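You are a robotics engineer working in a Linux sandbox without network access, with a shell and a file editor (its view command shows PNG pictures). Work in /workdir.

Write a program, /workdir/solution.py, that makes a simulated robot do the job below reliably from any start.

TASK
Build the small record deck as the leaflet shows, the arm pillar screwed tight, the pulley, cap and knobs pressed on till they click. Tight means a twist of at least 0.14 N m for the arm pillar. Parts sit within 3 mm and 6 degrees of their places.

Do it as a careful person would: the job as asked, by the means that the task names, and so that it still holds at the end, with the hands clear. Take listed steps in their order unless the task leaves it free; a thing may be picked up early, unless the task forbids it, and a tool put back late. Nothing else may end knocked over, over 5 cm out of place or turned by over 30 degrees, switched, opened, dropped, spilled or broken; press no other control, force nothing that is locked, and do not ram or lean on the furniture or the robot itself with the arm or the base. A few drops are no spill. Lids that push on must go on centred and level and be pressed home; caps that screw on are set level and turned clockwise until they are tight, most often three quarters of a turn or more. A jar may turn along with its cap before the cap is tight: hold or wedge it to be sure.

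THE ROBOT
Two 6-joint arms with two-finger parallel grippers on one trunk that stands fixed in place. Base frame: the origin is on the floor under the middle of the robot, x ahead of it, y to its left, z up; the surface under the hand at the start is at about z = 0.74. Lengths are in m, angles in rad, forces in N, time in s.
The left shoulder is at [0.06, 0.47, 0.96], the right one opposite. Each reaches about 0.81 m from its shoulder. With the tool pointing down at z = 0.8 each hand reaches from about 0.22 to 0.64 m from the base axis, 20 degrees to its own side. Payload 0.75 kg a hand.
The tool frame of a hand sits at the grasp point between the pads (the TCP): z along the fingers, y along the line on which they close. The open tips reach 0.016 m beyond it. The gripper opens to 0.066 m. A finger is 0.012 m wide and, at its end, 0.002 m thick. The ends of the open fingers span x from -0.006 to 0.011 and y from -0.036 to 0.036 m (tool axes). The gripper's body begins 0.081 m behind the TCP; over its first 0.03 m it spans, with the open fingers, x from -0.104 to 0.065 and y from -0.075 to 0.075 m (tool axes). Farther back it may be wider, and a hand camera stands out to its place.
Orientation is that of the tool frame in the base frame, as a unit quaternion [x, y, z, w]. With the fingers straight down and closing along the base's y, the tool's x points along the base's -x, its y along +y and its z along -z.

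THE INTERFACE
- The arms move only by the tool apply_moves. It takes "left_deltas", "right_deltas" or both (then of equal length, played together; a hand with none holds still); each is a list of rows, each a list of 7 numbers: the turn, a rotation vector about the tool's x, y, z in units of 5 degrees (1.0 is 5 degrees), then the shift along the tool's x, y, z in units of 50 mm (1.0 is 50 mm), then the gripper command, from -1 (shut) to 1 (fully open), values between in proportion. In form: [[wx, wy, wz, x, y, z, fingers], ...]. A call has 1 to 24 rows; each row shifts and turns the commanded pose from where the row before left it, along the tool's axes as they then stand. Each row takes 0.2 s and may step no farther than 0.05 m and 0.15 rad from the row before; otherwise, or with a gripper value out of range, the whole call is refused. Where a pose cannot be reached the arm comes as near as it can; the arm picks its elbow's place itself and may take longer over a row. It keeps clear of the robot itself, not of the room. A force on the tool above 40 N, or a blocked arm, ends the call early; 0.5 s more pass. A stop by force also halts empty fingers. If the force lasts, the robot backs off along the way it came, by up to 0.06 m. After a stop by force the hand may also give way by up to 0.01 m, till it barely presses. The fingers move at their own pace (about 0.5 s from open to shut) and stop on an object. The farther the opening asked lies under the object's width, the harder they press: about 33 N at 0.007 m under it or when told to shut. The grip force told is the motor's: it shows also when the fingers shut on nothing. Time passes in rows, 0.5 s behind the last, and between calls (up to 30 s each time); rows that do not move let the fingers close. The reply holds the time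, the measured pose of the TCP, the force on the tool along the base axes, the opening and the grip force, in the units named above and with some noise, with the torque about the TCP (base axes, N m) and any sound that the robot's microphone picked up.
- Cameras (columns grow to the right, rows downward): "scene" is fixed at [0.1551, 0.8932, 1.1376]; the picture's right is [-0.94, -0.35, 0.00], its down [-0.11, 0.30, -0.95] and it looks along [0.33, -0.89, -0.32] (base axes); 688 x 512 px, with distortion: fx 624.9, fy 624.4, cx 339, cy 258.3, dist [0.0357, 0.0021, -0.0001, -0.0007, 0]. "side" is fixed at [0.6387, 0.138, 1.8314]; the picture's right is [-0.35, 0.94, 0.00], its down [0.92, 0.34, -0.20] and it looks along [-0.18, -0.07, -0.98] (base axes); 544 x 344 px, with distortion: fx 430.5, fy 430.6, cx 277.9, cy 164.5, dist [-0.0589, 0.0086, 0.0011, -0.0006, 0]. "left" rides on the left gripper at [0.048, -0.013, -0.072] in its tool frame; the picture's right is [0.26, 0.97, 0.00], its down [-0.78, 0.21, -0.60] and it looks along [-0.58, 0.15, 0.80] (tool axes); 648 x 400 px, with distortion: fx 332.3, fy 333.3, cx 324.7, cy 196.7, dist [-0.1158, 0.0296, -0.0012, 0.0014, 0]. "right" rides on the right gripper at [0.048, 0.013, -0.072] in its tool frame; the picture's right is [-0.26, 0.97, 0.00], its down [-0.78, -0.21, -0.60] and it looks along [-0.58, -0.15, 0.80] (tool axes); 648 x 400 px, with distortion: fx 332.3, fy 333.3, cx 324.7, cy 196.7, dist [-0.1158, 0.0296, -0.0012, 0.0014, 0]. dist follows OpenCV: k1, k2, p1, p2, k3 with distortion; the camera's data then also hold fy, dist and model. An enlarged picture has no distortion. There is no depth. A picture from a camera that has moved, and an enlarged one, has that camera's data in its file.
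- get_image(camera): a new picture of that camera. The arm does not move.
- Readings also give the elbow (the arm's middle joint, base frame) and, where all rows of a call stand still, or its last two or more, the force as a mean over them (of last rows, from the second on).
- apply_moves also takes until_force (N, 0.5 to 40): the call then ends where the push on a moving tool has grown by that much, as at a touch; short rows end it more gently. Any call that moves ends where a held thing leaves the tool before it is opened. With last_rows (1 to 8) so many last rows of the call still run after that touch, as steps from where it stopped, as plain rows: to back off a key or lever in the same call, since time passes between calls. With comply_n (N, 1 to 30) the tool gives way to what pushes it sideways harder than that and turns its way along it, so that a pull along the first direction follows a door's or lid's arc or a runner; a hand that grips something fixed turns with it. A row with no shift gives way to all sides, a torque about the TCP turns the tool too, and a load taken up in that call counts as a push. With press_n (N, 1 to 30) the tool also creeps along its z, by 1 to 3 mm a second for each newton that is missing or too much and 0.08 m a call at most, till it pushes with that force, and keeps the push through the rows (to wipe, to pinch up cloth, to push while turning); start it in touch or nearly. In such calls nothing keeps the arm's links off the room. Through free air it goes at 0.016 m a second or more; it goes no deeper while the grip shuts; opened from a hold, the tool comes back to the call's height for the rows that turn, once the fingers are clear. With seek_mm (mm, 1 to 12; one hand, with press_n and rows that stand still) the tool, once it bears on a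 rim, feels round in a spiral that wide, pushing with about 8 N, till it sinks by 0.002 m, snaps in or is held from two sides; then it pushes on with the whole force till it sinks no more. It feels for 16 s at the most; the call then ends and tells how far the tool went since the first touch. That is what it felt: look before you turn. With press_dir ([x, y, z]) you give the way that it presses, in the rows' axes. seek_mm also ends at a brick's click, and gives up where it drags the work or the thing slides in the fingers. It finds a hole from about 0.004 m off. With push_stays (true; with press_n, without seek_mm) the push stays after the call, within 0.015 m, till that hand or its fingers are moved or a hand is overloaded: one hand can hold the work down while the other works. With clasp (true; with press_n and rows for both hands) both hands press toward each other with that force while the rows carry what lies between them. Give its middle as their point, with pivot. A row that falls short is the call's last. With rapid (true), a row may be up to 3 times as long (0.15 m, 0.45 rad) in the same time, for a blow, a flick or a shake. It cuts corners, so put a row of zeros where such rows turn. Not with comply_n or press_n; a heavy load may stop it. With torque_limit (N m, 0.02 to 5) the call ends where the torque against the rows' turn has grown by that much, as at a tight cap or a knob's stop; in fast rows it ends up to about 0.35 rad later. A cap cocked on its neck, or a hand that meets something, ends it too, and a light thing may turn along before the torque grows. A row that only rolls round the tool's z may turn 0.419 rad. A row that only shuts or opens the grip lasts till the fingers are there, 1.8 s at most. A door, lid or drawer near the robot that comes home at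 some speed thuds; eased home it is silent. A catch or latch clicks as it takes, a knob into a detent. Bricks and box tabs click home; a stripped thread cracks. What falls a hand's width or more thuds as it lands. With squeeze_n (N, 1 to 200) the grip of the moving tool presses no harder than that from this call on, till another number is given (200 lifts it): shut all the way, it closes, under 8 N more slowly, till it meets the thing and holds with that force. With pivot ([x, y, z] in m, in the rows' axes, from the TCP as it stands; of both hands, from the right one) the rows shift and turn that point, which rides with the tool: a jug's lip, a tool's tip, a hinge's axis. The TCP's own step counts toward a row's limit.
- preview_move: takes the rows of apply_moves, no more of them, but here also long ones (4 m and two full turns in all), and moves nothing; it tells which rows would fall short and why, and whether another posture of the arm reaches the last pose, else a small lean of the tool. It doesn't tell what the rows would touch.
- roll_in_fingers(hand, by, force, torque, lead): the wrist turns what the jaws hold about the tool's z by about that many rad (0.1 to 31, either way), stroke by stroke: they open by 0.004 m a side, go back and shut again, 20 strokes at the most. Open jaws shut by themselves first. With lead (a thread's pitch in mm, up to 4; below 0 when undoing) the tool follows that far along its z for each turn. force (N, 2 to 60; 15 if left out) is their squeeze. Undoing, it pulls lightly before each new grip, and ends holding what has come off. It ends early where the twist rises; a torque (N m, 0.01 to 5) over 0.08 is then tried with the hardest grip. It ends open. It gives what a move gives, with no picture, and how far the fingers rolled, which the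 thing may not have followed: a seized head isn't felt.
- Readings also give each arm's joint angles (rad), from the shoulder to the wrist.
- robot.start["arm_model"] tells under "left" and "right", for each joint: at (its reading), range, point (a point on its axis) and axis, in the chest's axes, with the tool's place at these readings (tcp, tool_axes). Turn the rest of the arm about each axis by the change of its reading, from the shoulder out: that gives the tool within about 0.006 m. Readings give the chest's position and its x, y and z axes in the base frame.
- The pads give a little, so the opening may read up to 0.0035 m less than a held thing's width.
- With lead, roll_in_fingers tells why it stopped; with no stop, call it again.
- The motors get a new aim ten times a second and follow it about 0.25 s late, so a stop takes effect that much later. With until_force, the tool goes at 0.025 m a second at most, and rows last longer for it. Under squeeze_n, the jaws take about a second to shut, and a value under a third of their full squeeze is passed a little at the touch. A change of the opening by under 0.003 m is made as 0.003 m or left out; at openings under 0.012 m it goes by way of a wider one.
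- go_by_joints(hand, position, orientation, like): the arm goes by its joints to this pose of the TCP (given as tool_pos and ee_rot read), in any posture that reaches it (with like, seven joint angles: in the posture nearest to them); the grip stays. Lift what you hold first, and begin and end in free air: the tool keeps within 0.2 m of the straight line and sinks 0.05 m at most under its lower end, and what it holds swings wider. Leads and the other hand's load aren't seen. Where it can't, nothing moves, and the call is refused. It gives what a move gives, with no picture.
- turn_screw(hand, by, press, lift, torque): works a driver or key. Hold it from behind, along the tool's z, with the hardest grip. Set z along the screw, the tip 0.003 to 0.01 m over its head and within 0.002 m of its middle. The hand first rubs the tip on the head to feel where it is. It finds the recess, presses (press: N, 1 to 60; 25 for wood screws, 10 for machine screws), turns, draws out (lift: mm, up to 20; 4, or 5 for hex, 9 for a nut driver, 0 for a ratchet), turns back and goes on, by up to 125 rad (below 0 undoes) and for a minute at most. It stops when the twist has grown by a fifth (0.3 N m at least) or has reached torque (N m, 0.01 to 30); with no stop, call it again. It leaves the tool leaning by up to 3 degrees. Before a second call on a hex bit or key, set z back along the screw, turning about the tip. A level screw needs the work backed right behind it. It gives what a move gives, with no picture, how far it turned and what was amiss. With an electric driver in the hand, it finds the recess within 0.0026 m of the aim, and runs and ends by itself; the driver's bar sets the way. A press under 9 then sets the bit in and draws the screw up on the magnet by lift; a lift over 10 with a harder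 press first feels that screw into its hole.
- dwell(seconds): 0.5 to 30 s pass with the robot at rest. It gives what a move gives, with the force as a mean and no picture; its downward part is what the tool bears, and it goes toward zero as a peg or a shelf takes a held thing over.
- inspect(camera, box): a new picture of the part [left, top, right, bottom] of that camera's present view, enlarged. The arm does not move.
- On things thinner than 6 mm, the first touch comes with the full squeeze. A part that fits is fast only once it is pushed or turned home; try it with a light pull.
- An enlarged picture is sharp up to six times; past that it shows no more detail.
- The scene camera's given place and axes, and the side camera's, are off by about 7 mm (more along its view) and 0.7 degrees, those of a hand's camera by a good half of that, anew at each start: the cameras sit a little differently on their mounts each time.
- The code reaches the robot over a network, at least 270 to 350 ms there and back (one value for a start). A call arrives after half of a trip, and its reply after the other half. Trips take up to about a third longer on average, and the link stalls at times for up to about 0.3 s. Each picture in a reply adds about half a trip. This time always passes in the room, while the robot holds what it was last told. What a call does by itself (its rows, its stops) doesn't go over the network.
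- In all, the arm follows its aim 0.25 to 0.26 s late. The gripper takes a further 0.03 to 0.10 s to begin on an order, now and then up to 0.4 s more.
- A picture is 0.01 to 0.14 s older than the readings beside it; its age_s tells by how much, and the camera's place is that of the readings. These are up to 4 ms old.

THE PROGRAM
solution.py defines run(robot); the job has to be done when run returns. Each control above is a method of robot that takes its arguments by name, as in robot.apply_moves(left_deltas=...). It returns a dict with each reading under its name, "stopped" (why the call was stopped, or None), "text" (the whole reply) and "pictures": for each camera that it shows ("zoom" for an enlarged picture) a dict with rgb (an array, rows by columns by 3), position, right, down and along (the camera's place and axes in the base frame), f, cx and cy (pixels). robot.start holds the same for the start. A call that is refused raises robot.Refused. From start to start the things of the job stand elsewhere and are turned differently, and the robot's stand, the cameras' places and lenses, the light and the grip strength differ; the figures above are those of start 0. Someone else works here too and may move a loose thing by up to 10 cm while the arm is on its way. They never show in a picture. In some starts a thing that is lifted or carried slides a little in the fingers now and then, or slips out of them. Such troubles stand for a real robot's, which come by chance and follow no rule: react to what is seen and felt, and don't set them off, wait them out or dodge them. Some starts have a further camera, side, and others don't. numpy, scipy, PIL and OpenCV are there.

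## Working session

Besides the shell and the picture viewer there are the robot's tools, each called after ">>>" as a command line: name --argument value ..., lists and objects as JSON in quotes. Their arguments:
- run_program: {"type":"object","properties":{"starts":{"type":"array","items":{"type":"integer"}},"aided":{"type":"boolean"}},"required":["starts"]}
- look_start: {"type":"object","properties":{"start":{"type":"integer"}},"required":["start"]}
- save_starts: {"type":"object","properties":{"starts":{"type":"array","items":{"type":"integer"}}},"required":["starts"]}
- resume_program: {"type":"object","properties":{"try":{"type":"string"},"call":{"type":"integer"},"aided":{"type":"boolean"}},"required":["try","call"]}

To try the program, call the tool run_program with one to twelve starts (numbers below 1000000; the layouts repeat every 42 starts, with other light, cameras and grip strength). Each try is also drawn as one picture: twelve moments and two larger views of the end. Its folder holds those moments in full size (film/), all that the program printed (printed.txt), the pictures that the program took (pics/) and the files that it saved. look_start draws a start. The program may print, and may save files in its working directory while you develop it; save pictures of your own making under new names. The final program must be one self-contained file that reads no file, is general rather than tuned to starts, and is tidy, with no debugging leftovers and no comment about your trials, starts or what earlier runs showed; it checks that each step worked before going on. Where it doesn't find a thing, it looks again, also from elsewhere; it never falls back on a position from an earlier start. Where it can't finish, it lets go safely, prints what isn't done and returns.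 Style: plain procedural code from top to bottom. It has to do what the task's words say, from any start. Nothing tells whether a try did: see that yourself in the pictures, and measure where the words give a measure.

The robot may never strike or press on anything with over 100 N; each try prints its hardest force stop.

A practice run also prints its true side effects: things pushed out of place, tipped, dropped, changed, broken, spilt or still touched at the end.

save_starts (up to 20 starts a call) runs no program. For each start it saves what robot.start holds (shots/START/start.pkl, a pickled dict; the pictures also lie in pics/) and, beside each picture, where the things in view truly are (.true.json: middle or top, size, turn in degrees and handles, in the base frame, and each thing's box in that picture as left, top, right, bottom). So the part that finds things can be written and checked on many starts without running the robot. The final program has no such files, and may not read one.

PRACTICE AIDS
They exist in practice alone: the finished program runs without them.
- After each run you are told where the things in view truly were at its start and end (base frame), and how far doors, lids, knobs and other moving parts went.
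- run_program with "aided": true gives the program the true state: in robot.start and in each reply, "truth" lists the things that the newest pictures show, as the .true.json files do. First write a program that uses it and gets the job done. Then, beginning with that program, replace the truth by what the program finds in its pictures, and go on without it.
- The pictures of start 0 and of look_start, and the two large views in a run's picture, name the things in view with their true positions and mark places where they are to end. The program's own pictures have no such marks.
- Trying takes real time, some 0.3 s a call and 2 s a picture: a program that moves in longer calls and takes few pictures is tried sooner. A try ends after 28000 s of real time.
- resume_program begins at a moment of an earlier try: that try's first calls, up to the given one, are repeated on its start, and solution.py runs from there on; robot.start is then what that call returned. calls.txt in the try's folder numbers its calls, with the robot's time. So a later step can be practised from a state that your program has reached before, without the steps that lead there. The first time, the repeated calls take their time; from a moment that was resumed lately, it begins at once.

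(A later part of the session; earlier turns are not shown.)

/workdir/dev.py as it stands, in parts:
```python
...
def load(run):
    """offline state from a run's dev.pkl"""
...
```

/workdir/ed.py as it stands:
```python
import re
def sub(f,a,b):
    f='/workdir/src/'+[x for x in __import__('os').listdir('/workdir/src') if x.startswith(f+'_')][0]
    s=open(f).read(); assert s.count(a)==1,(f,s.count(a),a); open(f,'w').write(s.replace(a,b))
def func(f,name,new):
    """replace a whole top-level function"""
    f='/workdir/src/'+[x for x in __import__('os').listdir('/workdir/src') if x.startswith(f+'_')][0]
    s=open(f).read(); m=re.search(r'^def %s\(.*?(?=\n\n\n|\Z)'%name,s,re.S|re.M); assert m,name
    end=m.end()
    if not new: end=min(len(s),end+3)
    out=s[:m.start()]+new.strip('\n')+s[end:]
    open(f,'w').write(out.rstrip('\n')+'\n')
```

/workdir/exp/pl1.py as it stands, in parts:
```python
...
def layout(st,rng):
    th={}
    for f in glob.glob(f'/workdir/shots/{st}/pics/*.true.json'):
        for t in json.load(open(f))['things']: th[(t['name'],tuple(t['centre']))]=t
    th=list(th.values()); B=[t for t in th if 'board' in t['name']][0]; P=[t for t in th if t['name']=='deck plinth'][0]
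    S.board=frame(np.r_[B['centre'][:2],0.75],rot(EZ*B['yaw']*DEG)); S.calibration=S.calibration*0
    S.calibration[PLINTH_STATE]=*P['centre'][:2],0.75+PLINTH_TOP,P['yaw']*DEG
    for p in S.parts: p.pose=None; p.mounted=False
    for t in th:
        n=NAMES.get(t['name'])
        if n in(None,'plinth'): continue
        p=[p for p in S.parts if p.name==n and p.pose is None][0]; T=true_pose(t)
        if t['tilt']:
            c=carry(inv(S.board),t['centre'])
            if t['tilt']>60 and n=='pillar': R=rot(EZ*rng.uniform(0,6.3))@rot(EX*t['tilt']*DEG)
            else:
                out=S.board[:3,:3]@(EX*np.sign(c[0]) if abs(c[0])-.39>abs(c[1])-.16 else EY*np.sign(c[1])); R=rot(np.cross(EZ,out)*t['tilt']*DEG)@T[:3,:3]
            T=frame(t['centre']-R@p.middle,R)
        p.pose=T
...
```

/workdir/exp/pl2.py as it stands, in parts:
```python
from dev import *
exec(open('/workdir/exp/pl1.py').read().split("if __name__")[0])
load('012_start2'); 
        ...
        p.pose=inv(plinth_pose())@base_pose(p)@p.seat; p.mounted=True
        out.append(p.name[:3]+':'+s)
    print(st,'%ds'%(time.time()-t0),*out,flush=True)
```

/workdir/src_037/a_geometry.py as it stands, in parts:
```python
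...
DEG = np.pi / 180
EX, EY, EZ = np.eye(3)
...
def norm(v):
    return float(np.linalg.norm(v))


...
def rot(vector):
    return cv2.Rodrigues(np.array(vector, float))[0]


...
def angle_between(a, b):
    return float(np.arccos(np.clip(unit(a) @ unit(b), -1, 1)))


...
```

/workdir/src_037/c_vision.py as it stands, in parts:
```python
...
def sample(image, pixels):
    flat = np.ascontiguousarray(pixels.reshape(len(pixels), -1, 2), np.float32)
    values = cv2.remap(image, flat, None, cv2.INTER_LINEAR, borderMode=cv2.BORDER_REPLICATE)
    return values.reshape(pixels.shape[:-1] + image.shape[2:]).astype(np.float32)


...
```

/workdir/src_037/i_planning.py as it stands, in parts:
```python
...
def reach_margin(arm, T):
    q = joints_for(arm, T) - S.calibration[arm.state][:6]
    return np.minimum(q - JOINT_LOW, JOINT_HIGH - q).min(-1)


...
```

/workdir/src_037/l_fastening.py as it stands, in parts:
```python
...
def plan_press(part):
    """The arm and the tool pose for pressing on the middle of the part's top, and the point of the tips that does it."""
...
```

```bash
cd /workdir && sed -n 50,60p src/c_vision.py; grep -n "sample(" src/*.py | cut -c1-210; cat src/j_finding.py; ls runs/038_start36/pics | grep png | sort -n | sed -n 50,90p | tr '\n' ' '; awk '$1<200{printf "%s:%s:%s ", $1,$2,substr($4,1,1)}' runs/038_start36/calls.txt
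```

```text
    while len(view.levels) <= n:
        view.levels.append(cv2.pyrDown(view.levels[-1]))
    return view.levels[n]


def sample(image, pixels):
    flat = np.ascontiguousarray(pixels.reshape(len(pixels), -1, 2), np.float32)
    values = cv2.remap(image, flat, None, cv2.INTER_LINEAR, borderMode=cv2.BORDER_REPLICATE)
    return values.reshape(pixels.shape[:-1] + image.shape[2:]).astype(np.float32)


src/c_vision.py:55:def sample(image, pixels):
src/c_vision.py:126:    profile = sum(sample(level(view, n), lines + k * along) for k in (-1.3, 0, 1.3)) / 3
src/g_looking.py:258:        sums[seen] += greenness(sample(level(view, 1), project(view, points[seen])[0] / 2))
src/j_finding.py:20:        seen = np.vstack([sample(view.levels[0], project(view, board[shown(view, board)])[0])
src/k_handling.py:28:    tints = np.log((sample(view.levels[0], np.unique(np.round(pixels / cell), axis=0) * cell) + 6) / (view.arm.green + 6))


# ---------------------------------------------------------------- finding the parts
# Colours are judged against the board's green, as ranges of log(red / green), log(blue / green) and log(brightness).

COLOURS = {
    "black": ((0.04, 0.22), (0.03, 0.22), (-3, -0.35)), "brass": ((0.12, 0.36), (-0.7, -0.13), (-1.2, 1)),
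    "cream": ((0.11, 0.22), (-0.11, 0.02), (-0.45, 0.9)), "metal": ((0.05, 0.18), (0.07, 0.28), (-1.4, 1)),
    "orange": ((0.48, 1.2), (-0.9, -0.17), (-1.2, 0.7)), "red": ((0.42, 1.3), (-0.05, 0.25), (-1.6, 0.3)),
    "cork": ((0.28, 0.45), (-0.3, -0.1), (-0.6, 0.5)), "hole": ((-0.1, 1.2), (-0.9, 0.3), (-3, -0.75))}
COLOUR_SOFTNESS = (0.035, 0.04, 0.15)
SEARCH_STEP = 2 * MM
FAIR_MERIT, GOOD_MERIT, CLEAR_MERIT = 0.24, 0.37, 0.48


def learn_green(views):
    """Notes how the board looks in each hand's camera."""
    board = carry(S.board, np.mgrid[-380:381:10, -150:151:10, 0:1].reshape(3, -1).T * MM)
    for arm in S.arms:
        seen = np.vstack([sample(view.levels[0], project(view, board[shown(view, board)])[0])
                          for view in views if view.arm is arm])
        arm.green = np.median(seen[greenness(seen) > np.median(greenness(seen))], axis=0)


def colour_map(view, colour):
    """How well each pixel of the half-size picture matches the colour, from 0 to 1."""
    if colour not in view.cache:
        red, green, blue = cv2.split(np.log((level(view, 1) + np.float32(12)) / (view.arm.green + 12)))
        tints = (red - green, blue - green, (red + green + blue) / 3)
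        miss = sum(((tint - np.clip(tint, *span)) / soft) ** 2
                   for tint, span, soft in zip(tints, COLOURS[colour], COLOUR_SOFTNESS))
        view.cache[colour] = np.exp(-0.5 * miss).astype(np.float16)
    return view.cache[colour]


def colour_charts(views, colours):
    """Maps of where the views agree on each colour with edges nearby, at three heights over the ground."""
    points = carry(S.board, np.moveaxis(np.mgrid[-600:600:3, -240:240:3, 0:1][..., 0], 0, -1) * MM)
    points[..., 2] = height_at(fixed_ground(), points)
    raised = points + EZ * np.array([9, 20, 33]).reshape(3, 1, 1, 1) * MM
    charts, total = {colour: np.zeros(raised.shape[:3]) for colour in colours}, np.full(raised.shape[:3], 0.1)
    for view in views:
        distance = np.linalg.norm(raised - view.pose[:3, 3], axis=3)
        seen = distance < 0.45
        seen[seen] = shown(view, raised[seen])
        column, row = np.round(project(view, raised[seen])[0] / 2).astype(int).T
        weight = (0.25 / np.maximum(distance[seen], 0.2)) ** 3
        busy = np.minimum(0.15 + 2.5 * cv2.GaussianBlur(edge_maps(view, 1).astype(np.float32).max(0), (0, 0), 2), 1)[row, column]
        total[seen] += weight
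        for colour in colours:
            charts[colour][seen] += weight * busy * colour_map(view, colour)[row, column]
    return {colour: chart / total for colour, chart in charts.items()}, points


def likely_places(part, charts, points):
    """The places where a patch of the part's colour and size stands out, the clearest first."""
    size = (0.65 if part.colour == "red" else 0.5) * part.core.bound / (3 * MM)
    standing_out = np.max([cv2.GaussianBlur(chart, (0, 0), size) - 0.8 * cv2.GaussianBlur(chart, (0, 0), 2.5 * size)
                           for chart in charts[part.colour]], axis=0)
    peaks = (standing_out >= cv2.dilate(standing_out, np.ones((9, 9)))) & (standing_out > 0.12 * standing_out.max())
    return points[peaks][np.argsort(-standing_out[peaks])]


def visible_patches(shape, T, view):
    """The pixels and colours of the sample points on those faces of the shape that the view shows."""
    points, normals, colours = shape.patches
    eye = carry(inv(T), view.pose[:3, 3])
    seen = np.flatnonzero((unit(eye - points) * normals).sum(1) > 0.25)
    seen = seen[~hidden(shape.solids, points[seen], eye) & shown(view, carry(T, points[seen]))]
    return project(view, carry(T, points[seen]))[0], colours[seen]


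def lookup(maps, layers, pixels):
    spots = np.clip(np.round(pixels).astype(int), 0, np.array(maps.shape[:0:-1]) - 1)
    return maps[layers, spots[..., 1], spots[..., 0]].astype(np.float32)


def colour_matches(shape, T, view, offsets):
    """How well each visible patch has its colour, for each of these offsets in the picture."""
    pixels, colours = visible_patches(shape, T, view)
    matches = np.zeros((len(offsets), len(pixels)))
    for colour in set(colours):
        matches[:, colours == colour] = lookup(colour_map(view, colour)[None], 0, (pixels[colours == colour] + offsets[:, None]) / 2)
    return np.where(colours == "metal", 0.65 + 0.25 * matches, matches)  # Bare metal mirrors whatever is near.


def merit(edges, colours):
    return edges * (0.25 + 0.75 * colours)


def orientations(part, place):
    """The ways in which the part may lie at this place: level, tipped over the board's edge, as it is thought to lie
    or, near where it was lost, leaning on something."""
    level_ways = [R for stance in part.stances for R in headings(part, stance, 60 if part.name == "arm" else 18)]
    local, tipped = carry(inv(S.board), place), []
    for axis, half in ((EX, 0.39), (EY, 0.16)):
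        if abs(abs(local @ axis) - half) < 0.022 and part.radius < 0.05:
            tipped += [(np.cross(EZ, S.board[:3, :3] @ axis * np.sign(local @ axis)), R) for R in level_ways[:19]]
    if part.pose is None and part.last_seen is not None and norm((place - part.last_seen)[:2]) < 0.1:
        tipped = [(hinge, R) for hinge in (EX, EY, -EX, -EY) for R in level_ways]
    turns = level_ways + [rot(hinge * tilt * DEG) @ R for hinge, R in tipped for tilt in (18, 38)]
    return turns if part.pose is None else turns + [part.pose[:3, :3]]


def pose_guesses(part, views, place, reach, ground):
    """For each orientation, the best pose of the part on the ground within reach of the place; the best first."""
    steps = np.arange(-reach, reach + 1e-6, SEARCH_STEP)
    shifts, guesses = np.array([(x, y, 0) for x in steps for y in steps]), []
    for R in orientations(part, place):
        T = frame((place - R @ part.core.centre) * (1, 1, 0), R)
        corners = carry(T, part.shape.corners)
        shifts[:, 2] = (height_at(ground, corners + shifts[:, None]) - corners[:, 2]).max(1)
        rise = EZ * np.median(shifts[:, 2])
        T, edges, colours = shifted(T, rise), [], []
        for view in views:
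            _, pixels, normals, depth = visible_edges(part.shape, T, view, 3)
            if len(pixels) < 8:
                continue
            core = carry(T, part.core.centre)
            offsets = project(view, core + shifts - rise)[0] - project(view, core)[0]
            n = int(np.clip(np.round(np.log2(0.7 * SEARCH_STEP * view.f / np.median(depth))), 0, 4))
            every = len(pixels) // 60 + 1
            ways = np.round(np.arctan2(normals[::every, 1], normals[::every, 0]) / (np.pi / 8)).astype(int) % 8
            edges.append(lookup(edge_maps(view, n), ways, (pixels[::every] + offsets[:, None]) / 2 ** n + 1))
            colours.append(colour_matches(part.shape, T, view, offsets))
        if edges:
            edges, colours = np.hstack(edges), np.hstack(colours)
            scores = merit(edges.sum(1) / (edges.shape[1] + 10), colours.sum(1) / (colours.shape[1] + 1))
            guesses.append((scores.max(), shifted(T, shifts[scores.argmax()] - rise)))
    return sorted(guesses, key=lambda guess: -guess[0])


def judge(part, pose, views):
    """The merit of a pose by its edges and the colours inside them; each view may be off by a millimetre or two.
    It is marked down if a whole piece of the shape is not to be seen."""
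    fits = [fit_pose(part.shape, pose, [view], stiffness(1.5 * MM, 0.01), np.array([1.3, 0.8, 0.5]) * MM) for view in views]
    colours = np.hstack([colour_matches(part.shape, fit.pose, view, np.zeros((1, 2))) for fit, view in zip(fits, views)])
    counts = np.array([min(fit.count, 120) for fit in fits])
    edges = np.exp(counts @ np.log([fit.score + 0.01 for fit in fits]) / (counts.sum() + 1e-9))
    pieces, matches = np.hstack([np.zeros((2, 0))] + [
        (term.edges[:, 12], best_matches(term, 0 * term.size, 0.8 * MM)[1]) for fit in fits for term in fit.terms])
    weakest = min((matches[pieces == n].mean() for n in set(pieces) - {-1} if (pieces == n).mean() > 0.12), default=1)
    edges *= np.interp(weakest, (0.12, 0.35), (0.55, 1)) * counts.sum() / (counts.sum() + 10)
    return merit(edges, colours.sum() / (colours.size + 1))


def about(T, point, prior):
    """A prior on the twist of a point of the thing, restated for the twist of the thing's frame."""
    lever = np.eye(6)
    lever[:3, 3:] = np.cross(T[:3, :3] @ point, np.eye(3))
    return lever.T @ prior @ lever


def refine(part, views, guess):
    prior = about(guess, part.middle, stiffness((4 * MM, 4 * MM, 2 * MM), (0.12, 0.12, 0.2)))
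    widths = np.array([4, 2.5, 2, 1.3, 1][0 if part.radius > 0.05 else 2:]) * MM
    turns = (0, -7 * DEG, 7 * DEG) if 0.025 < part.radius < 0.05 and abs(guess[2, 2]) < 0.9 else (0,)
    starts = [turned_about(guess, carry(guess, part.core.centre), turn) for turn in turns]
    fit = max((fit_pose(part.shape, T, views, prior, widths, guess) for T in starts), key=lambda fit: fit.score)
    fit.merit = judge(part, fit.pose, views) * (0.9 if fit.pose[2, 2] < -0.7 and not part.two_faced else 1)
    return fit


def views_of(place, radius, views, things):
    """The nearest views that show the place, with only those blockers that may hide something within the radius."""
    found = []
    for view in sorted(views, key=lambda view: norm(view.pose[:3, 3] - place)):
        eye, near = view.pose[:3, 3], []
        for shape, T in view.blockers + things:
            offsets = carry(T, [solid.centre for solid in shape.solids]) - eye
            along = np.clip(offsets @ unit(place - eye), 0, norm(place - eye))
            aside = np.linalg.norm(offsets - np.outer(along, unit(place - eye)), axis=1) - radius * along / norm(place - eye)
            solids = [solid for solid, gap in zip(shape.solids, aside) if gap < solid.bound]
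            near += [(SimpleNamespace(solids=solids), T)] if solids else []
        view = SimpleNamespace(**{**vars(view), "blockers": near})
        if len(found) < 5 and shown(view, place + EZ * np.array([[0.012], [0.02]])).any():
            found.append(view)
    return found


def search_part(part, views, places, reach, lift=0.0):
    """The best fit of the part near any of these places, on or this much above the ground; None if no view shows them."""
    ground, things = fixed_ground() + lift, bodies([part])[2:]
    sights = [views_of(place, part.radius * 1.5 + reach + 0.02, views, things) for place in places]
    guesses = [(score - 0.02 * rank, T, own) for place, own in zip(places, sights)
               for rank, (score, T) in enumerate(pose_guesses(part, own[:3], place, reach, ground)[:5])]
    fits = [refine(part, own, T) for _, T, own in sorted(guesses, key=lambda guess: -guess[0])[:10]]
    return max(fits, key=lambda fit: fit.merit, default=None)


def ruled_out(part, place):
    """Whether another part is known to lie at this place, or a look from near has not shown this one there."""
    others = [(carry(pose_of(other), other.core.centre), 0.85 * other.core.bound) for other in S.parts
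              if other is not part and other.pose is not None and not (other.name == "platter" and other.mounted)]
    return any(norm((middle - place)[:2]) < radius for middle, radius in others + [(spot, 0.015) for spot in part.not_at])


def find_parts(views):
    """Looks in these views for all parts whose place isn't known: clear fits at likely places count first, then
    clear fits elsewhere, then faint ones."""
    missing = sorted([part for part in S.parts if part.pose is None], key=lambda part: -part.radius)
    charts, points = colour_charts([facing(view, bodies()[2:]) for view in views], {part.colour for part in missing})
    for least, counts, reach in ((GOOD_MERIT, [6], 14), (GOOD_MERIT, [6, 16, 28], 14), (GOOD_MERIT, [6], 30), (0.17, [8], 14)):
        for part in missing:
            places = [place for place in likely_places(part, charts, points) if not ruled_out(part, place)]
            for first, last in zip([0] + counts, counts):
                if part.pose is None and places[first:last]:
                    fit = search_part(part, views, places[first:last], reach * MM + 0.1 * part.core.bound)
                    if fit and fit.merit > least:
                        part.pose = fit.pose
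                        part.fit = fit
122_right.png 124_right.png 126_right.png 129_right.png 131_right.png 135_left.png 137_left.png 139_left.png 142_left.png 144_left.png 146_left.png 148_left.png 151_left.png 153_left.png 155_left.png 157_left.png 159_left.png 162_left.png 164_left.png 166_left.png 168_left.png 170_left.png 173_left.png 175_left.png 178_right.png 180_right.png 183_right.png 185_right.png 187_right.png 189_right.png 191_right.png 193_right.png 196_right.png 198_right.png 202_zoom.png 204_zoom.png 206_zoom.png 214_zoom.png 217_zoom.png 218_left.png 220_left.png 1:4.0:a 2:8.5:a 3:8.9:g 4:17.7:a 5:18.1:g 6:21.7:a 7:22.0:g 8:25.4:a 9:25.7:g 10:30.5:a 11:30.8:g 12:34.3:a 13:34.7:g 14:37.4:a 15:37.8:g 16:41.9:a 17:42.3:g 18:53.9:a 19:58.2:a 20:58.5:g 21:62.0:a 22:62.4:g 23:65.7:a 24:66.1:g 25:70.8:a 26:71.2:g 27:74.7:a 28:75.1:g 29:78.4:a 30:78.8:g 31:83.6:a 32:84.0:g 33:96.8:a 34:97.2:g 35:100.4:a 36:100.7:g 37:104.5:a 38:104.9:g 39:108.5:a 40:108.8:g 41:111.8:a 42:112.2:g 43:116.5:a 44:117.2:g 45:120.4:a 46:120.7:g 47:125.3:a 48:125.8:g 49:131.8:a 50:132.8:a 51:136.7:a 52:137.1:g 53:141.0:a 54:141.4:g 55:144.9:a 56:145.3:g 57:148.0:a 58:148.4:g 59:152.9:a 60:153.2:g 61:157.2:a 62:157.6:g 63:160.3:a 64:160.6:g 65:164.7:a 66:165.0:g 67:168.4:a 68:168.8:g 69:172.0:a 70:172.4:g 71:175.0:a 72:175.4:g 73:178.0:a 74:178.4:g 75:182.4:a 76:182.7:g 77:186.3:a 78:186.7:g 79:195.0:a 80:198.7:a 81:199.2:g 82:201.7:a 83:202.2:g 84:206.2:a 85:206.5:g 86:209.5:a 87:209.9:g 88:214.0:a 89:214.3:g 90:219.6:a 91:223.7:a 92:224.1:g 93:230.9:a 94:231.3:g 95:234.8:a 96:235.1:g 97:238.4:a 98:238.8:g 99:243.7:a 100:244.1:g 101:247.6:a 102:248.1:g 103:251.4:a 104:251.8:g 105:256.7:a 106:257.1:g 107:268.3:a 108:272.7:a 109:273.0:g 110:276.6:a 111:276.9:g 112:280.2:a 113:280.6:g 114:285.4:a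 115:285.8:g 116:289.3:a 117:289.7:g 118:293.0:a 119:293.4:g 120:298.1:a 121:298.5:g 122:310.5:a 123:310.9:g 124:313.4:a 125:313.8:g 126:316.8:a 127:317.1:g 128:320.1:a 129:320.5:g 130:323.9:a 131:324.3:g 132:327.4:a 133:327.7:g 134:331.0:a 135:331.4:g 136:335.0:a 137:335.3:g 138:337.9:a 139:338.2:g 140:341.8:a 141:342.2:g 142:345.5:a 143:345.9:g 144:348.3:a 145:348.7:g 146:352.5:a 147:356.7:a 148:357.0:g 149:360.1:a 150:360.5:g 151:364.5:a 152:364.9:g 153:367.6:a 154:368.0:g 155:371.1:a 156:371.5:g 157:374.1:a 158:374.4:g 159:378.3:a 160:378.8:g 161:383.3:a 162:383.7:g 163:388.4:a 164:388.8:g 165:391.8:a 166:392.2:g 167:427.2:a 168:431.8:a 169:432.1:i 170:436.1:a 171:436.5:i 172:440.9:a 173:441.2:i 174:443.7:a 175:445.8:a 176:447.2:a 177:448.6:a 178:450.7:a 179:452.8:a 180:453.2:i 181:459.3:a 182:460.4:a 183:460.8:i 184:461.5:g 185:463.9:a 186:464.2:g 187:465.9:a 188:467.2:a 189:468.4:a 190:469.7:a 191:471.0:a 192:472.3:a 193:473.6:a 194:475.0:a 195:476.3:a 196:477.8:a 197:479.1:a 198:481.8:a 199:484.4:a 
```

```bash
cd /workdir && cat > tmp/e.py <<'EOF'
from ed import *
sub('c','''def sample(image, pixels):
''','''def sample(image, pixels):
    if not pixels.size:
        return np.zeros(pixels.shape[:-1] + image.shape[2:], np.float32)
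''')
EOF
PYTHONPATH=. python3 tmp/e.py; ls runs/012_start2; cat py
python3 - <<'EOF'
s=open('/workdir/exp/pl2.py').read()
s=s.replace("        out.append(p.name[:3]+':'+s)","""        if p.fastening=='click':
            try:
                a,T,tip=plan_press(p); s+='<%s%d m%.2f d%d>'%(a.name[0],round(angle_between(T[:3,2],-EZ)/DEG),reach_margin(a,T),norm((T[:3,3]-a.shoulder)[:2])*1000)
            except Setback: s+='<NOPRESS>'
        out.append(p.name[:3]+':'+s)""")
open('/workdir/exp/pl4.py','w').write(s)
EOF
(./py exp/pl4.py $(seq 0 2 41) > tmp/pl4a.txt 2>&1 & ./py exp/pl4.py $(seq 1 2 41) > tmp/pl4b.txt 2>&1; wait); sort -n tmp/pl4a.txt tmp/pl4b.txt | sed -E 's/ (idl|spi|pla|res|pil|arm|hea|cou|wei):[A-Z0-9(){}.]*( |$)/ /g; s/ (idl|spi|pla|res|pil|arm|hea|cou|wei):[A-Z0-9(){}.]*( |$)/ /g'
```

```text
calls.txt
dev.pkl
printed.txt
solution.py
#!/bin/bash
cd /workdir; rm -f tmp/a.png; PYTHONPATH=/workdir:$PYTHONPATH OPENBLAS_NUM_THREADS=1 exec python3 "$@"
                          ~~~~~~^^^^^^^^^^^^^^^^^^^^^^^^^^^^^^
                          ~~~~~~^^^^^^^^^^^^^^^^^^^^^^^^^^^^^^
    S.parts=list_parts(); layout(st,np.random.default_rng(st)); out=[]; t0=time.time(); S.first_plinth=plinth_pose()
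    S.parts=list_parts(); layout(st,np.random.default_rng(st)); out=[]; t0=time.time(); S.first_plinth=plinth_pose()
  File "/workdir/exp/pl4.py", line 9, in <module>
  File "/workdir/exp/pl4.py", line 9, in <module>
  File "<string>", line 6, in layout
  File "<string>", line 6, in layout
0 11s pul:L38<r38 m0.20 d685> res:R0 cap:R0<r0 m0.50 d514> kno:R0L25<l18 m0.21 d632> kno:R18<l0 m0.32 d550> 
IndexError: list index out of range
IndexError: list index out of range
Traceback (most recent call last):
Traceback (most recent call last):
1 34s pul:R10<r10 m0.30 d587> res:R54L42 cap:R45<l0 m0.50 d515> kno:R38<r18 m0.30 d612> kno:R0L25<l25 m0.20 d654> 
2 7s pul:R0<r0 m0.43 d521> res:R0 cap:R0<r0 m0.73 d441> kno:R32<r0 m0.52 d493> kno:R10<r0 m0.49 d356> 
3 67s pul:L90L65L10<l18 m0.30 d612> res:R0 cap:R0<r0 m0.28 d566> kno:[drag r [ 56. -80.] 40mm]R25<l0 m0.50 d499> kno:R0<r0 m0.58 d473> 
4 5s pul:L25<l25 m0.20 d655> res:R0 cap:R10<r10 m0.25 d606> kno:R32<l0 m0.28 d558> kno:R25<r0 m0.40 d530> 
5 11s pul:R25(1.1)<l18 m0.30 d612> res:R0 cap:R0<r0 m0.28 d566> kno:L18<l0 m0.44 d516> kno:R0<r0 m0.50 d499> 
6 6s pul:L32<r32 m0.27 d658> res:R0 cap:R10<r10 m0.36 d585> kno:R25<l10 m0.30 d589> kno:R0<r0 m0.50 d499> 
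7 31s pul:L10<r10 m0.32 d582> res:R38 cap:R42<l42 m0.19 d706> kno:R90R38<r0 m0.57 d477> kno:R10<r10 m0.27 d595> 
8 6s pul:L25<r18 m0.25 d624> res:R0 cap:R0<r0 m0.43 d533> kno:R10<l0 m0.33 d546> kno:R0<r0 m0.62 d459> 
9 14s pul:L18<r10 m0.26 d596> res:R0 cap:R0<r0 m0.56 d497> kno:R102(0.9)R38<l0 m0.40 d527> kno:R0<r0 m0.62 d428> 
10 55s pul:L78R65R10<r10 m0.27 d594> res:R38 cap:R48<l38 m0.27 d682> kno:R90R42<r0 m0.52 d492> kno:R18<r18 m0.28 d618> 
11 46s pul:L10R54<r45 m0.09 d720> res:R18 cap:R0<r0 m0.31 d560> kno:R18L48<l45 m0.08 d722> kno:R32<l18 m0.33 d606> 
12 33s pul:R18(1.3)<r18 m0.24 d626> res:R54L42 cap:R32<l0 m0.63 d476> kno:R45<r38 m0.15 d696> kno:L38<l10 m0.32 d583> 
13 34s pul:L18<r10 m0.31 d586> res:R38 cap:R48<l45 m0.16 d718> hea:[drag r [-117.  -75.] 50mm]R25 kno:R18<r0 m0.59 d469> kno:R10<r10 m0.33 d581> 
14 10s pul:L48(0.9)<l18 m0.29 d615> res:R10 cap:R18<r18 m0.23 d636> kno:R45<l0 m0.45 d515> kno:R0<r0 m0.23 d569> 
15 17s pul:R90R65L10<l18 m0.30 d612> res:R0 cap:R0<r0 m0.28 d566> kno:L18<l0 m0.44 d516> kno:R0<r0 m0.50 d499> 
16 6s pul:L18<l0 m0.33 d545> res:R10 cap:R18<r18 m0.27 d629> kno:R48<l0 m0.66 d445> kno:R0<l10 m0.36 d573> 
17 14s pul:L10<l10 m0.33 d580> res:R0 cap:R10<r10 m0.29 d599> kno:R32<l0 m0.56 d479> kno:R0<r0 m0.37 d537> 
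18 7s pul:L10<l10 m0.26 d597> res:R0 cap:R10<r0 m0.24 d574> kno:R25<l0 m0.50 d499> kno:R0<r0 m0.47 d507> 
19 5s pul:R25<r25 m0.25 d644> res:R0 cap:R0<r0 m0.25 d573> kno:R10<r18 m0.32 d609> kno:R10<r0 m0.55 d484> 
20 6s pul:L18(0.9)<l18 m0.30 d612> res:R0 cap:R0<r0 m0.28 d566> kno:R18<l0 m0.44 d516> kno:R0<r0 m0.50 d499> 
21 14s pul:R10<r10 m0.27 d594> res:R0 cap:R0<r0 m0.50 d515> kno:R25<r0 m0.28 d559> kno:R0<r0 m0.63 d428> 
22 31s pul:L0<l0 m0.26 d562> res:R42{0.9} cap:R48<l25 m0.20 d663> kno:R0<r0 m0.49 d501> kno:R18<r18 m0.29 d616> 
23 6s pul:R10<r0 m0.44 d517> res:R10 cap:R25<r25 m0.28 d649> kno:R0<r0 m0.59 d413> kno:R0<r0 m0.43 d521> 
```

```bash
cd /workdir && python3 - <<'EOF'
s=open('/workdir/exp/pl1.py').read()
s=s.replace("""    th=list(th.values()); B=[t for t in th if 'board' in t['name']][0]; P=""","""    th=list(th.values()); A=[t for t in th if t['name']=='tone arm']
    B=[t for t in th if 'board' in t['name']]
    if not B:
        R=rot(EZ*A[0]['yaw']*DEG); B=[dict(yaw=A[0]['yaw'],centre=np.array(A[0]['centre'])-R@(0.195,0.038,0))]
    B=B[0]; P=""")
open('/workdir/exp/pl1.py','w').write(s)
EOF
python3 - <<'EOF'
import json,glob
for st in (24,25,33):
    print(st,sorted({t['name'] for f in glob.glob(f'/workdir/shots/{st}/pics/*.true.json') for t in json.load(open(f))['things']}), glob.glob(f'/workdir/shots/{st}/*')+glob.glob(f'/workdir/shots/{st}/pics/*'))
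EOF
```

```text
24 [] ['/workdir/shots/24/pics']
25 [] ['/workdir/shots/25/pics']
33 ['arm pillar', 'arm rest', 'counterweight', 'deck knob', 'deck platter', 'deck plinth', 'headshell', 'idler wheel', 'motor pulley', 'pivot cap', 'platter spindle', 'record deck parts board', 'record weight', 'tone arm'] ['/workdir/shots/33/start.pkl', '/workdir/shots/33/pics', '/workdir/shots/33/pics/000_scene.png', '/workdir/shots/33/pics/000_left.json', '/workdir/shots/33/pics/000_left.png', '/workdir/shots/33/pics/000_side.true.json', '/workdir/shots/33/pics/000_scene.json', '/workdir/shots/33/pics/000_scene.true.json', '/workdir/shots/33/pics/000_right.true.json', '/workdir/shots/33/pics/000_right.png', '/workdir/shots/33/pics/000_left.true.json', '/workdir/shots/33/pics/000_side.json', '/workdir/shots/33/pics/000_right.json', '/workdir/shots/33/pics/000_side.png']
```

>>> save_starts --starts '[24,25,26,27,28,29,30,31]'

```text
shots/24: start.pkl, pics/000_scene.true.json, pics/000_right.true.json, pics/000_left.true.json, pics/000_side.true.json
shots/25: start.pkl, pics/000_scene.true.json, pics/000_right.true.json, pics/000_left.true.json, pics/000_side.true.json
shots/26: start.pkl, pics/000_scene.true.json, pics/000_right.true.json, pics/000_left.true.json, pics/000_side.true.json
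shots/27: start.pkl, pics/000_scene.true.json, pics/000_right.true.json, pics/000_left.true.json, pics/000_side.true.json
shots/28: start.pkl, pics/000_scene.true.json, pics/000_right.true.json, pics/000_left.true.json, pics/000_side.true.json
shots/29: start.pkl, pics/000_scene.true.json, pics/000_right.true.json, pics/000_left.true.json, pics/000_side.true.json
shots/30: start.pkl, pics/000_scene.true.json, pics/000_right.true.json, pics/000_left.true.json, pics/000_side.true.json
shots/31: start.pkl, pics/000_scene.true.json, pics/000_right.true.json, pics/000_left.true.json, pics/000_side.true.json
```

```bash
cd /workdir && (./py exp/pl4.py $(seq 24 2 41) > tmp/pl4a.txt 2>&1 & ./py exp/pl4.py $(seq 25 2 41) > tmp/pl4b.txt 2>&1; wait); sort -n tmp/pl4a.txt tmp/pl4b.txt
```

```text
24 19s pul:L38<r25 m0.24 d647> idl:L45 spi:L32 pla:L25 res:R0 pil:R102R48 arm:R10 cap:R10<r0 m0.61 d480> hea:R0 cou:R90 kno:R0L18<l25 m0.24 d647> kno:R10<l0 m0.31 d553> wei:R10
25 80s pul:L32<r18 m0.30 d613> idl:L25 spi:L32 pla:L32 res:R54L38 pil:[drag l [105.  55.] 60mm]R48L0 arm:R10L38 cap:R48<l0 m0.40 d540> hea:R0L38 cou:R102 kno:R18<r18 m0.28 d619> kno:R0L25<l32 m0.17 d678> wei:R18
26 33s pul:R48(0.7)<r42 m0.14 d706> idl:L0R32 spi:L45 pla:L48 res:R0 pil:R45 arm:R10 cap:R0<r0 m0.43 d534> hea:R18 cou:R90 kno:R10L42<l42 m0.17 d700> kno:R18<l18 m0.29 d615> wei:R32
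27 20s pul:R0<r0 m0.37 d536> idl:L48 spi:R45 pla:L45 res:R32 pil:R54 arm:R10 cap:R10<r10 m0.27 d603> hea:R0L38 cou:R90 kno:R90R38<r18 m0.30 d614> kno:R32<r38 m0.23 d678> wei:R0
28 32s pul:L32<l32 m0.25 d661> idl:L38 spi:L10 pla:L10 res:R45 pil:R90R38 arm:R10L0 cap:R18<l0 m0.41 d538> hea:R0L0 cou:R78 kno:L32<l32 m0.27 d658> kno:R0L10<l0 m0.49 d502> wei:R45
29 6s pul:L10<l10 m0.33 d580> idl:L10 spi:L10 pla:L10 res:R0 pil:R42 arm:R10 cap:R10<r10 m0.29 d599> hea:R0 cou:R102 kno:L10<l0 m0.56 d479> kno:R10<r0 m0.37 d537> wei:R25
30 28s pul:L45<r0 m0.56 d476> idl:L38 spi:R32 pla:L32 res:R25 pil:R54 arm:R10 cap:R10<l0 m0.34 d555> hea:R10L32 cou:R78 kno:R180R155R42<r0 m0.42 d523> kno:R18<r25 m0.27 d639> wei:R0
31 12s pul:R18<r18 m0.26 d623> idl:R32 spi:L48 pla:L48 res:R0 pil:R54 arm:R0 cap:R0<r0 m0.68 d459> hea:R0 cou:R78 kno:R38{1.0}<r42 m0.15 d705> kno:R10<r10 m0.29 d592> wei:R10
32 6s pul:L18<l18 m0.24 d627> idl:L25 spi:L25 pla:L25 res:R0 pil:R10 arm:R10 cap:R0<r10 m0.37 d583> hea:R0 cou:R102 kno:R25<l0 m0.39 d532> kno:R0<r0 m0.47 d507> wei:R18
33 86s pul:L10R48<r45 m0.07 d724> idl:L45R42 spi:L38R38 pla:L54 res:R18 pil:[drag r [ 56. -80.] 30mm]R54 arm:R18 cap:R0<r0 m0.31 d561> hea:R42R38 cou:R90 kno:[drag l [ 56. -80.] 10mm]R48R102L102L54<l48 m0.06 d731> kno:R32{1.4}<l10 m0.22 d605> wei:R38
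34 16s pul:R18<r18 m0.21 d633> idl:R25 spi:L38R48 pla:L10R25 res:R0 pil:R42 arm:R0 cap:R0<r0 m0.67 d462> hea:R0 cou:R90 kno:R38{1.1}<r42 m0.12 d711> kno:R10<r10 m0.30 d588> wei:R10
35 6s pul:L10(0.9)<l10 m0.30 d588> idl:L18 spi:L10 pla:L10 res:R0 pil:R54 arm:R0 cap:R10<r0 m0.55 d499> hea:R0 cou:R90 kno:R54<l0 m0.54 d487> kno:R0<r0 m0.60 d465> wei:R10
36 67s pul:L0<l0 m0.34 d543> idl:L0 spi:L10 pla:L10 res:R54L48 pil:R42L25 arm:[drag r [-117.  -75.] 10mm][drag r [-117.  -75.] 10mm][drag r [-117.  -75.] 10mm]R10L18 cap:L32<l18 m0.34 d613> hea:[drag l [ 56. -80.] 50mm]R42 cou:R90L90 kno:R0<r0 m0.42 d524> kno:R18<r18 m0.22 d630> wei:R18
37 23s pul:L18<l0 m0.44 d516> idl:L0 spi:L0 pla:L0 res:R32 pil:R42{1.2} arm:R48 cap:R45<l18 m0.29 d625> hea:R25 cou:R90L90 kno:R0<r0 m0.51 d497> kno:R10<r10 m0.28 d592> wei:R10
38 6s pul:L25<l18 m0.30 d612> idl:L18 spi:L54 pla:L18 res:R0 pil:R48 arm:R0 cap:R0<r0 m0.28 d566> hea:R10 cou:R78 kno:L18<l0 m0.44 d516> kno:R0<r0 m0.50 d499> wei:R10
39 5s pul:R32<r32 m0.22 d669> idl:L42 spi:L45 pla:L38 res:R0 pil:R48 arm:R10 cap:R25<r10 m0.33 d591> hea:R0 cou:R102 kno:R18<l10 m0.27 d596> kno:R0<r0 m0.47 d509> wei:R18
40 13s pul:L10<l18 m0.33 d605> idl:L25 spi:L18 pla:L18 res:R0 pil:R18 arm:R0 cap:R0<r0 m0.27 d568> hea:R10 cou:R78 kno:R65(1.7){1.7}<l0 m0.46 d510> kno:R0<r0 m0.50 d499> wei:R10
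41 6s pul:L0<l0 m0.31 d550> idl:L0 spi:L10 pla:L10 res:R0 pil:R54 arm:R0 cap:R0<r0 m0.31 d560> hea:R10 cou:R90 kno:R25<l0 m0.63 d456> kno:R0<r0 m0.48 d505> wei:R18
```

```bash
cd /workdir && grep -n -B1 -A14 "^def fingers\|^FINGER" src/b_shapes.py | sed -n 1,60p; grep -n '"knob"\|"pulley"\|"cap"' src/b_shapes.py; cat exp/run_two.py; cat ed.py
```

```text
158-# The gripper, in the tool frame. A finger's sections are (z, x from, x to, y from, y to), y from its pad outward.
159:FINGER_TIP = np.array([3.7, 0, 16]) * MM
160:FINGER_SECTIONS = ((16, -1.5, 9, 0.3, 1.5), (-20, -13.6, 19.7, 3.4, 16.5), (-42, -22, 28, 5, 23), (-81, -16, 20, 6, 26))
161-GRIPPER_BODY = shape_of(
162-    block((-24, -75, -108), (26, 75, -81), "black"), block((-26, -26, -230), (26, 26, -108), "black"),
163-    hull([(x, y, z) for x, z in ((24, -81), (42, -72), (57, -65), (69, -82), (52, -97), (24, -97)) for y in (-28, 28)]),
164-    hull([(x, y, z) for x, z in ((-24, -108), (-97, -98), (-110, -118), (-70, -150), (-24, -145)) for y in (-26, 26)]))
165-
166-
167:def fingers(gap):
168-    pieces = []
169-    for side in (-1, 1):
170-        sections = [[(x, side * (gap / MM / 2 + y), s[0]) for x in s[1:3] for y in s[3:5]] for s in FINGER_SECTIONS]
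171-        pieces += [hull(a + b) for a, b in zip(sections, sections[1:])]
172-    return shape_of(*pieces)
173-
174-
175-def finger_edges(gap):
176-    """The edges of the open fingers that the hand's own camera sees."""
177-    heel, fork = (-1.51, 0.3, 15.9), (2.54, 1.9, -2.41)
178-    ends = [(heel, (8.96, 0.3, 15.9)), (heel, (-13.56, 3.43, -20)), (fork, (-3.41, 3.43, -20)),
179-            (fork, (6.07, 3.43, -20)), ((8.96, 0.54, 15.9), (16.29, 15.74, -20))]
180-    return shape_of(piece([line(*[(np.array(p) * MM + EY * gap / 2) * (1, side, 1) for p in pair], EX, EX)
181-                           for side in (-1, 1) for pair in ends]))
127:    "pulley": shape_of(cylinder(7, 0, 15, "brass", (0, 1)), *ends(3.3, 15, "brass")),
142:    "cap": shape_of(cylinder(9.5, 0, 14, "orange", (0, 1.5)), *ends(5, 14, "orange")),
147:    "knob": shape_of(cylinder(11, 0, 16, "cream", (0, 1.5)), *ends(4, 16, "cream")),
def job(robot):
    start_up(robot); get_ready('scene')
    for part in S.parts:
        if part.pose is not None and on_the_brink(part):
            attempt(part.label, lift_away, part); clear_hands(); attempt(part.label, locate, part)
    for part in S.parts[:2]:
        note('checkpoint', part, None, []); mount(part)
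    note('checkpoint', S.parts[2], None, [])
def run(robot): dev_run(robot,job)
import re
def sub(f,a,b):
    f='/workdir/src/'+[x for x in __import__('os').listdir('/workdir/src') if x.startswith(f+'_')][0]
    s=open(f).read(); assert s.count(a)==1,(f,s.count(a),a); open(f,'w').write(s.replace(a,b))
def func(f,name,new):
    """replace a whole top-level function"""
    f='/workdir/src/'+[x for x in __import__('os').listdir('/workdir/src') if x.startswith(f+'_')][0]
    s=open(f).read(); m=re.search(r'^def %s\(.*?(?=\n\n\n|\Z)'%name,s,re.S|re.M); assert m,name
    end=m.end()
    if not new: end=min(len(s),end+3)
    out=s[:m.start()]+new.strip('\n')+s[end:]
    open(f,'w').write(out.rstrip('\n')+'\n')
```

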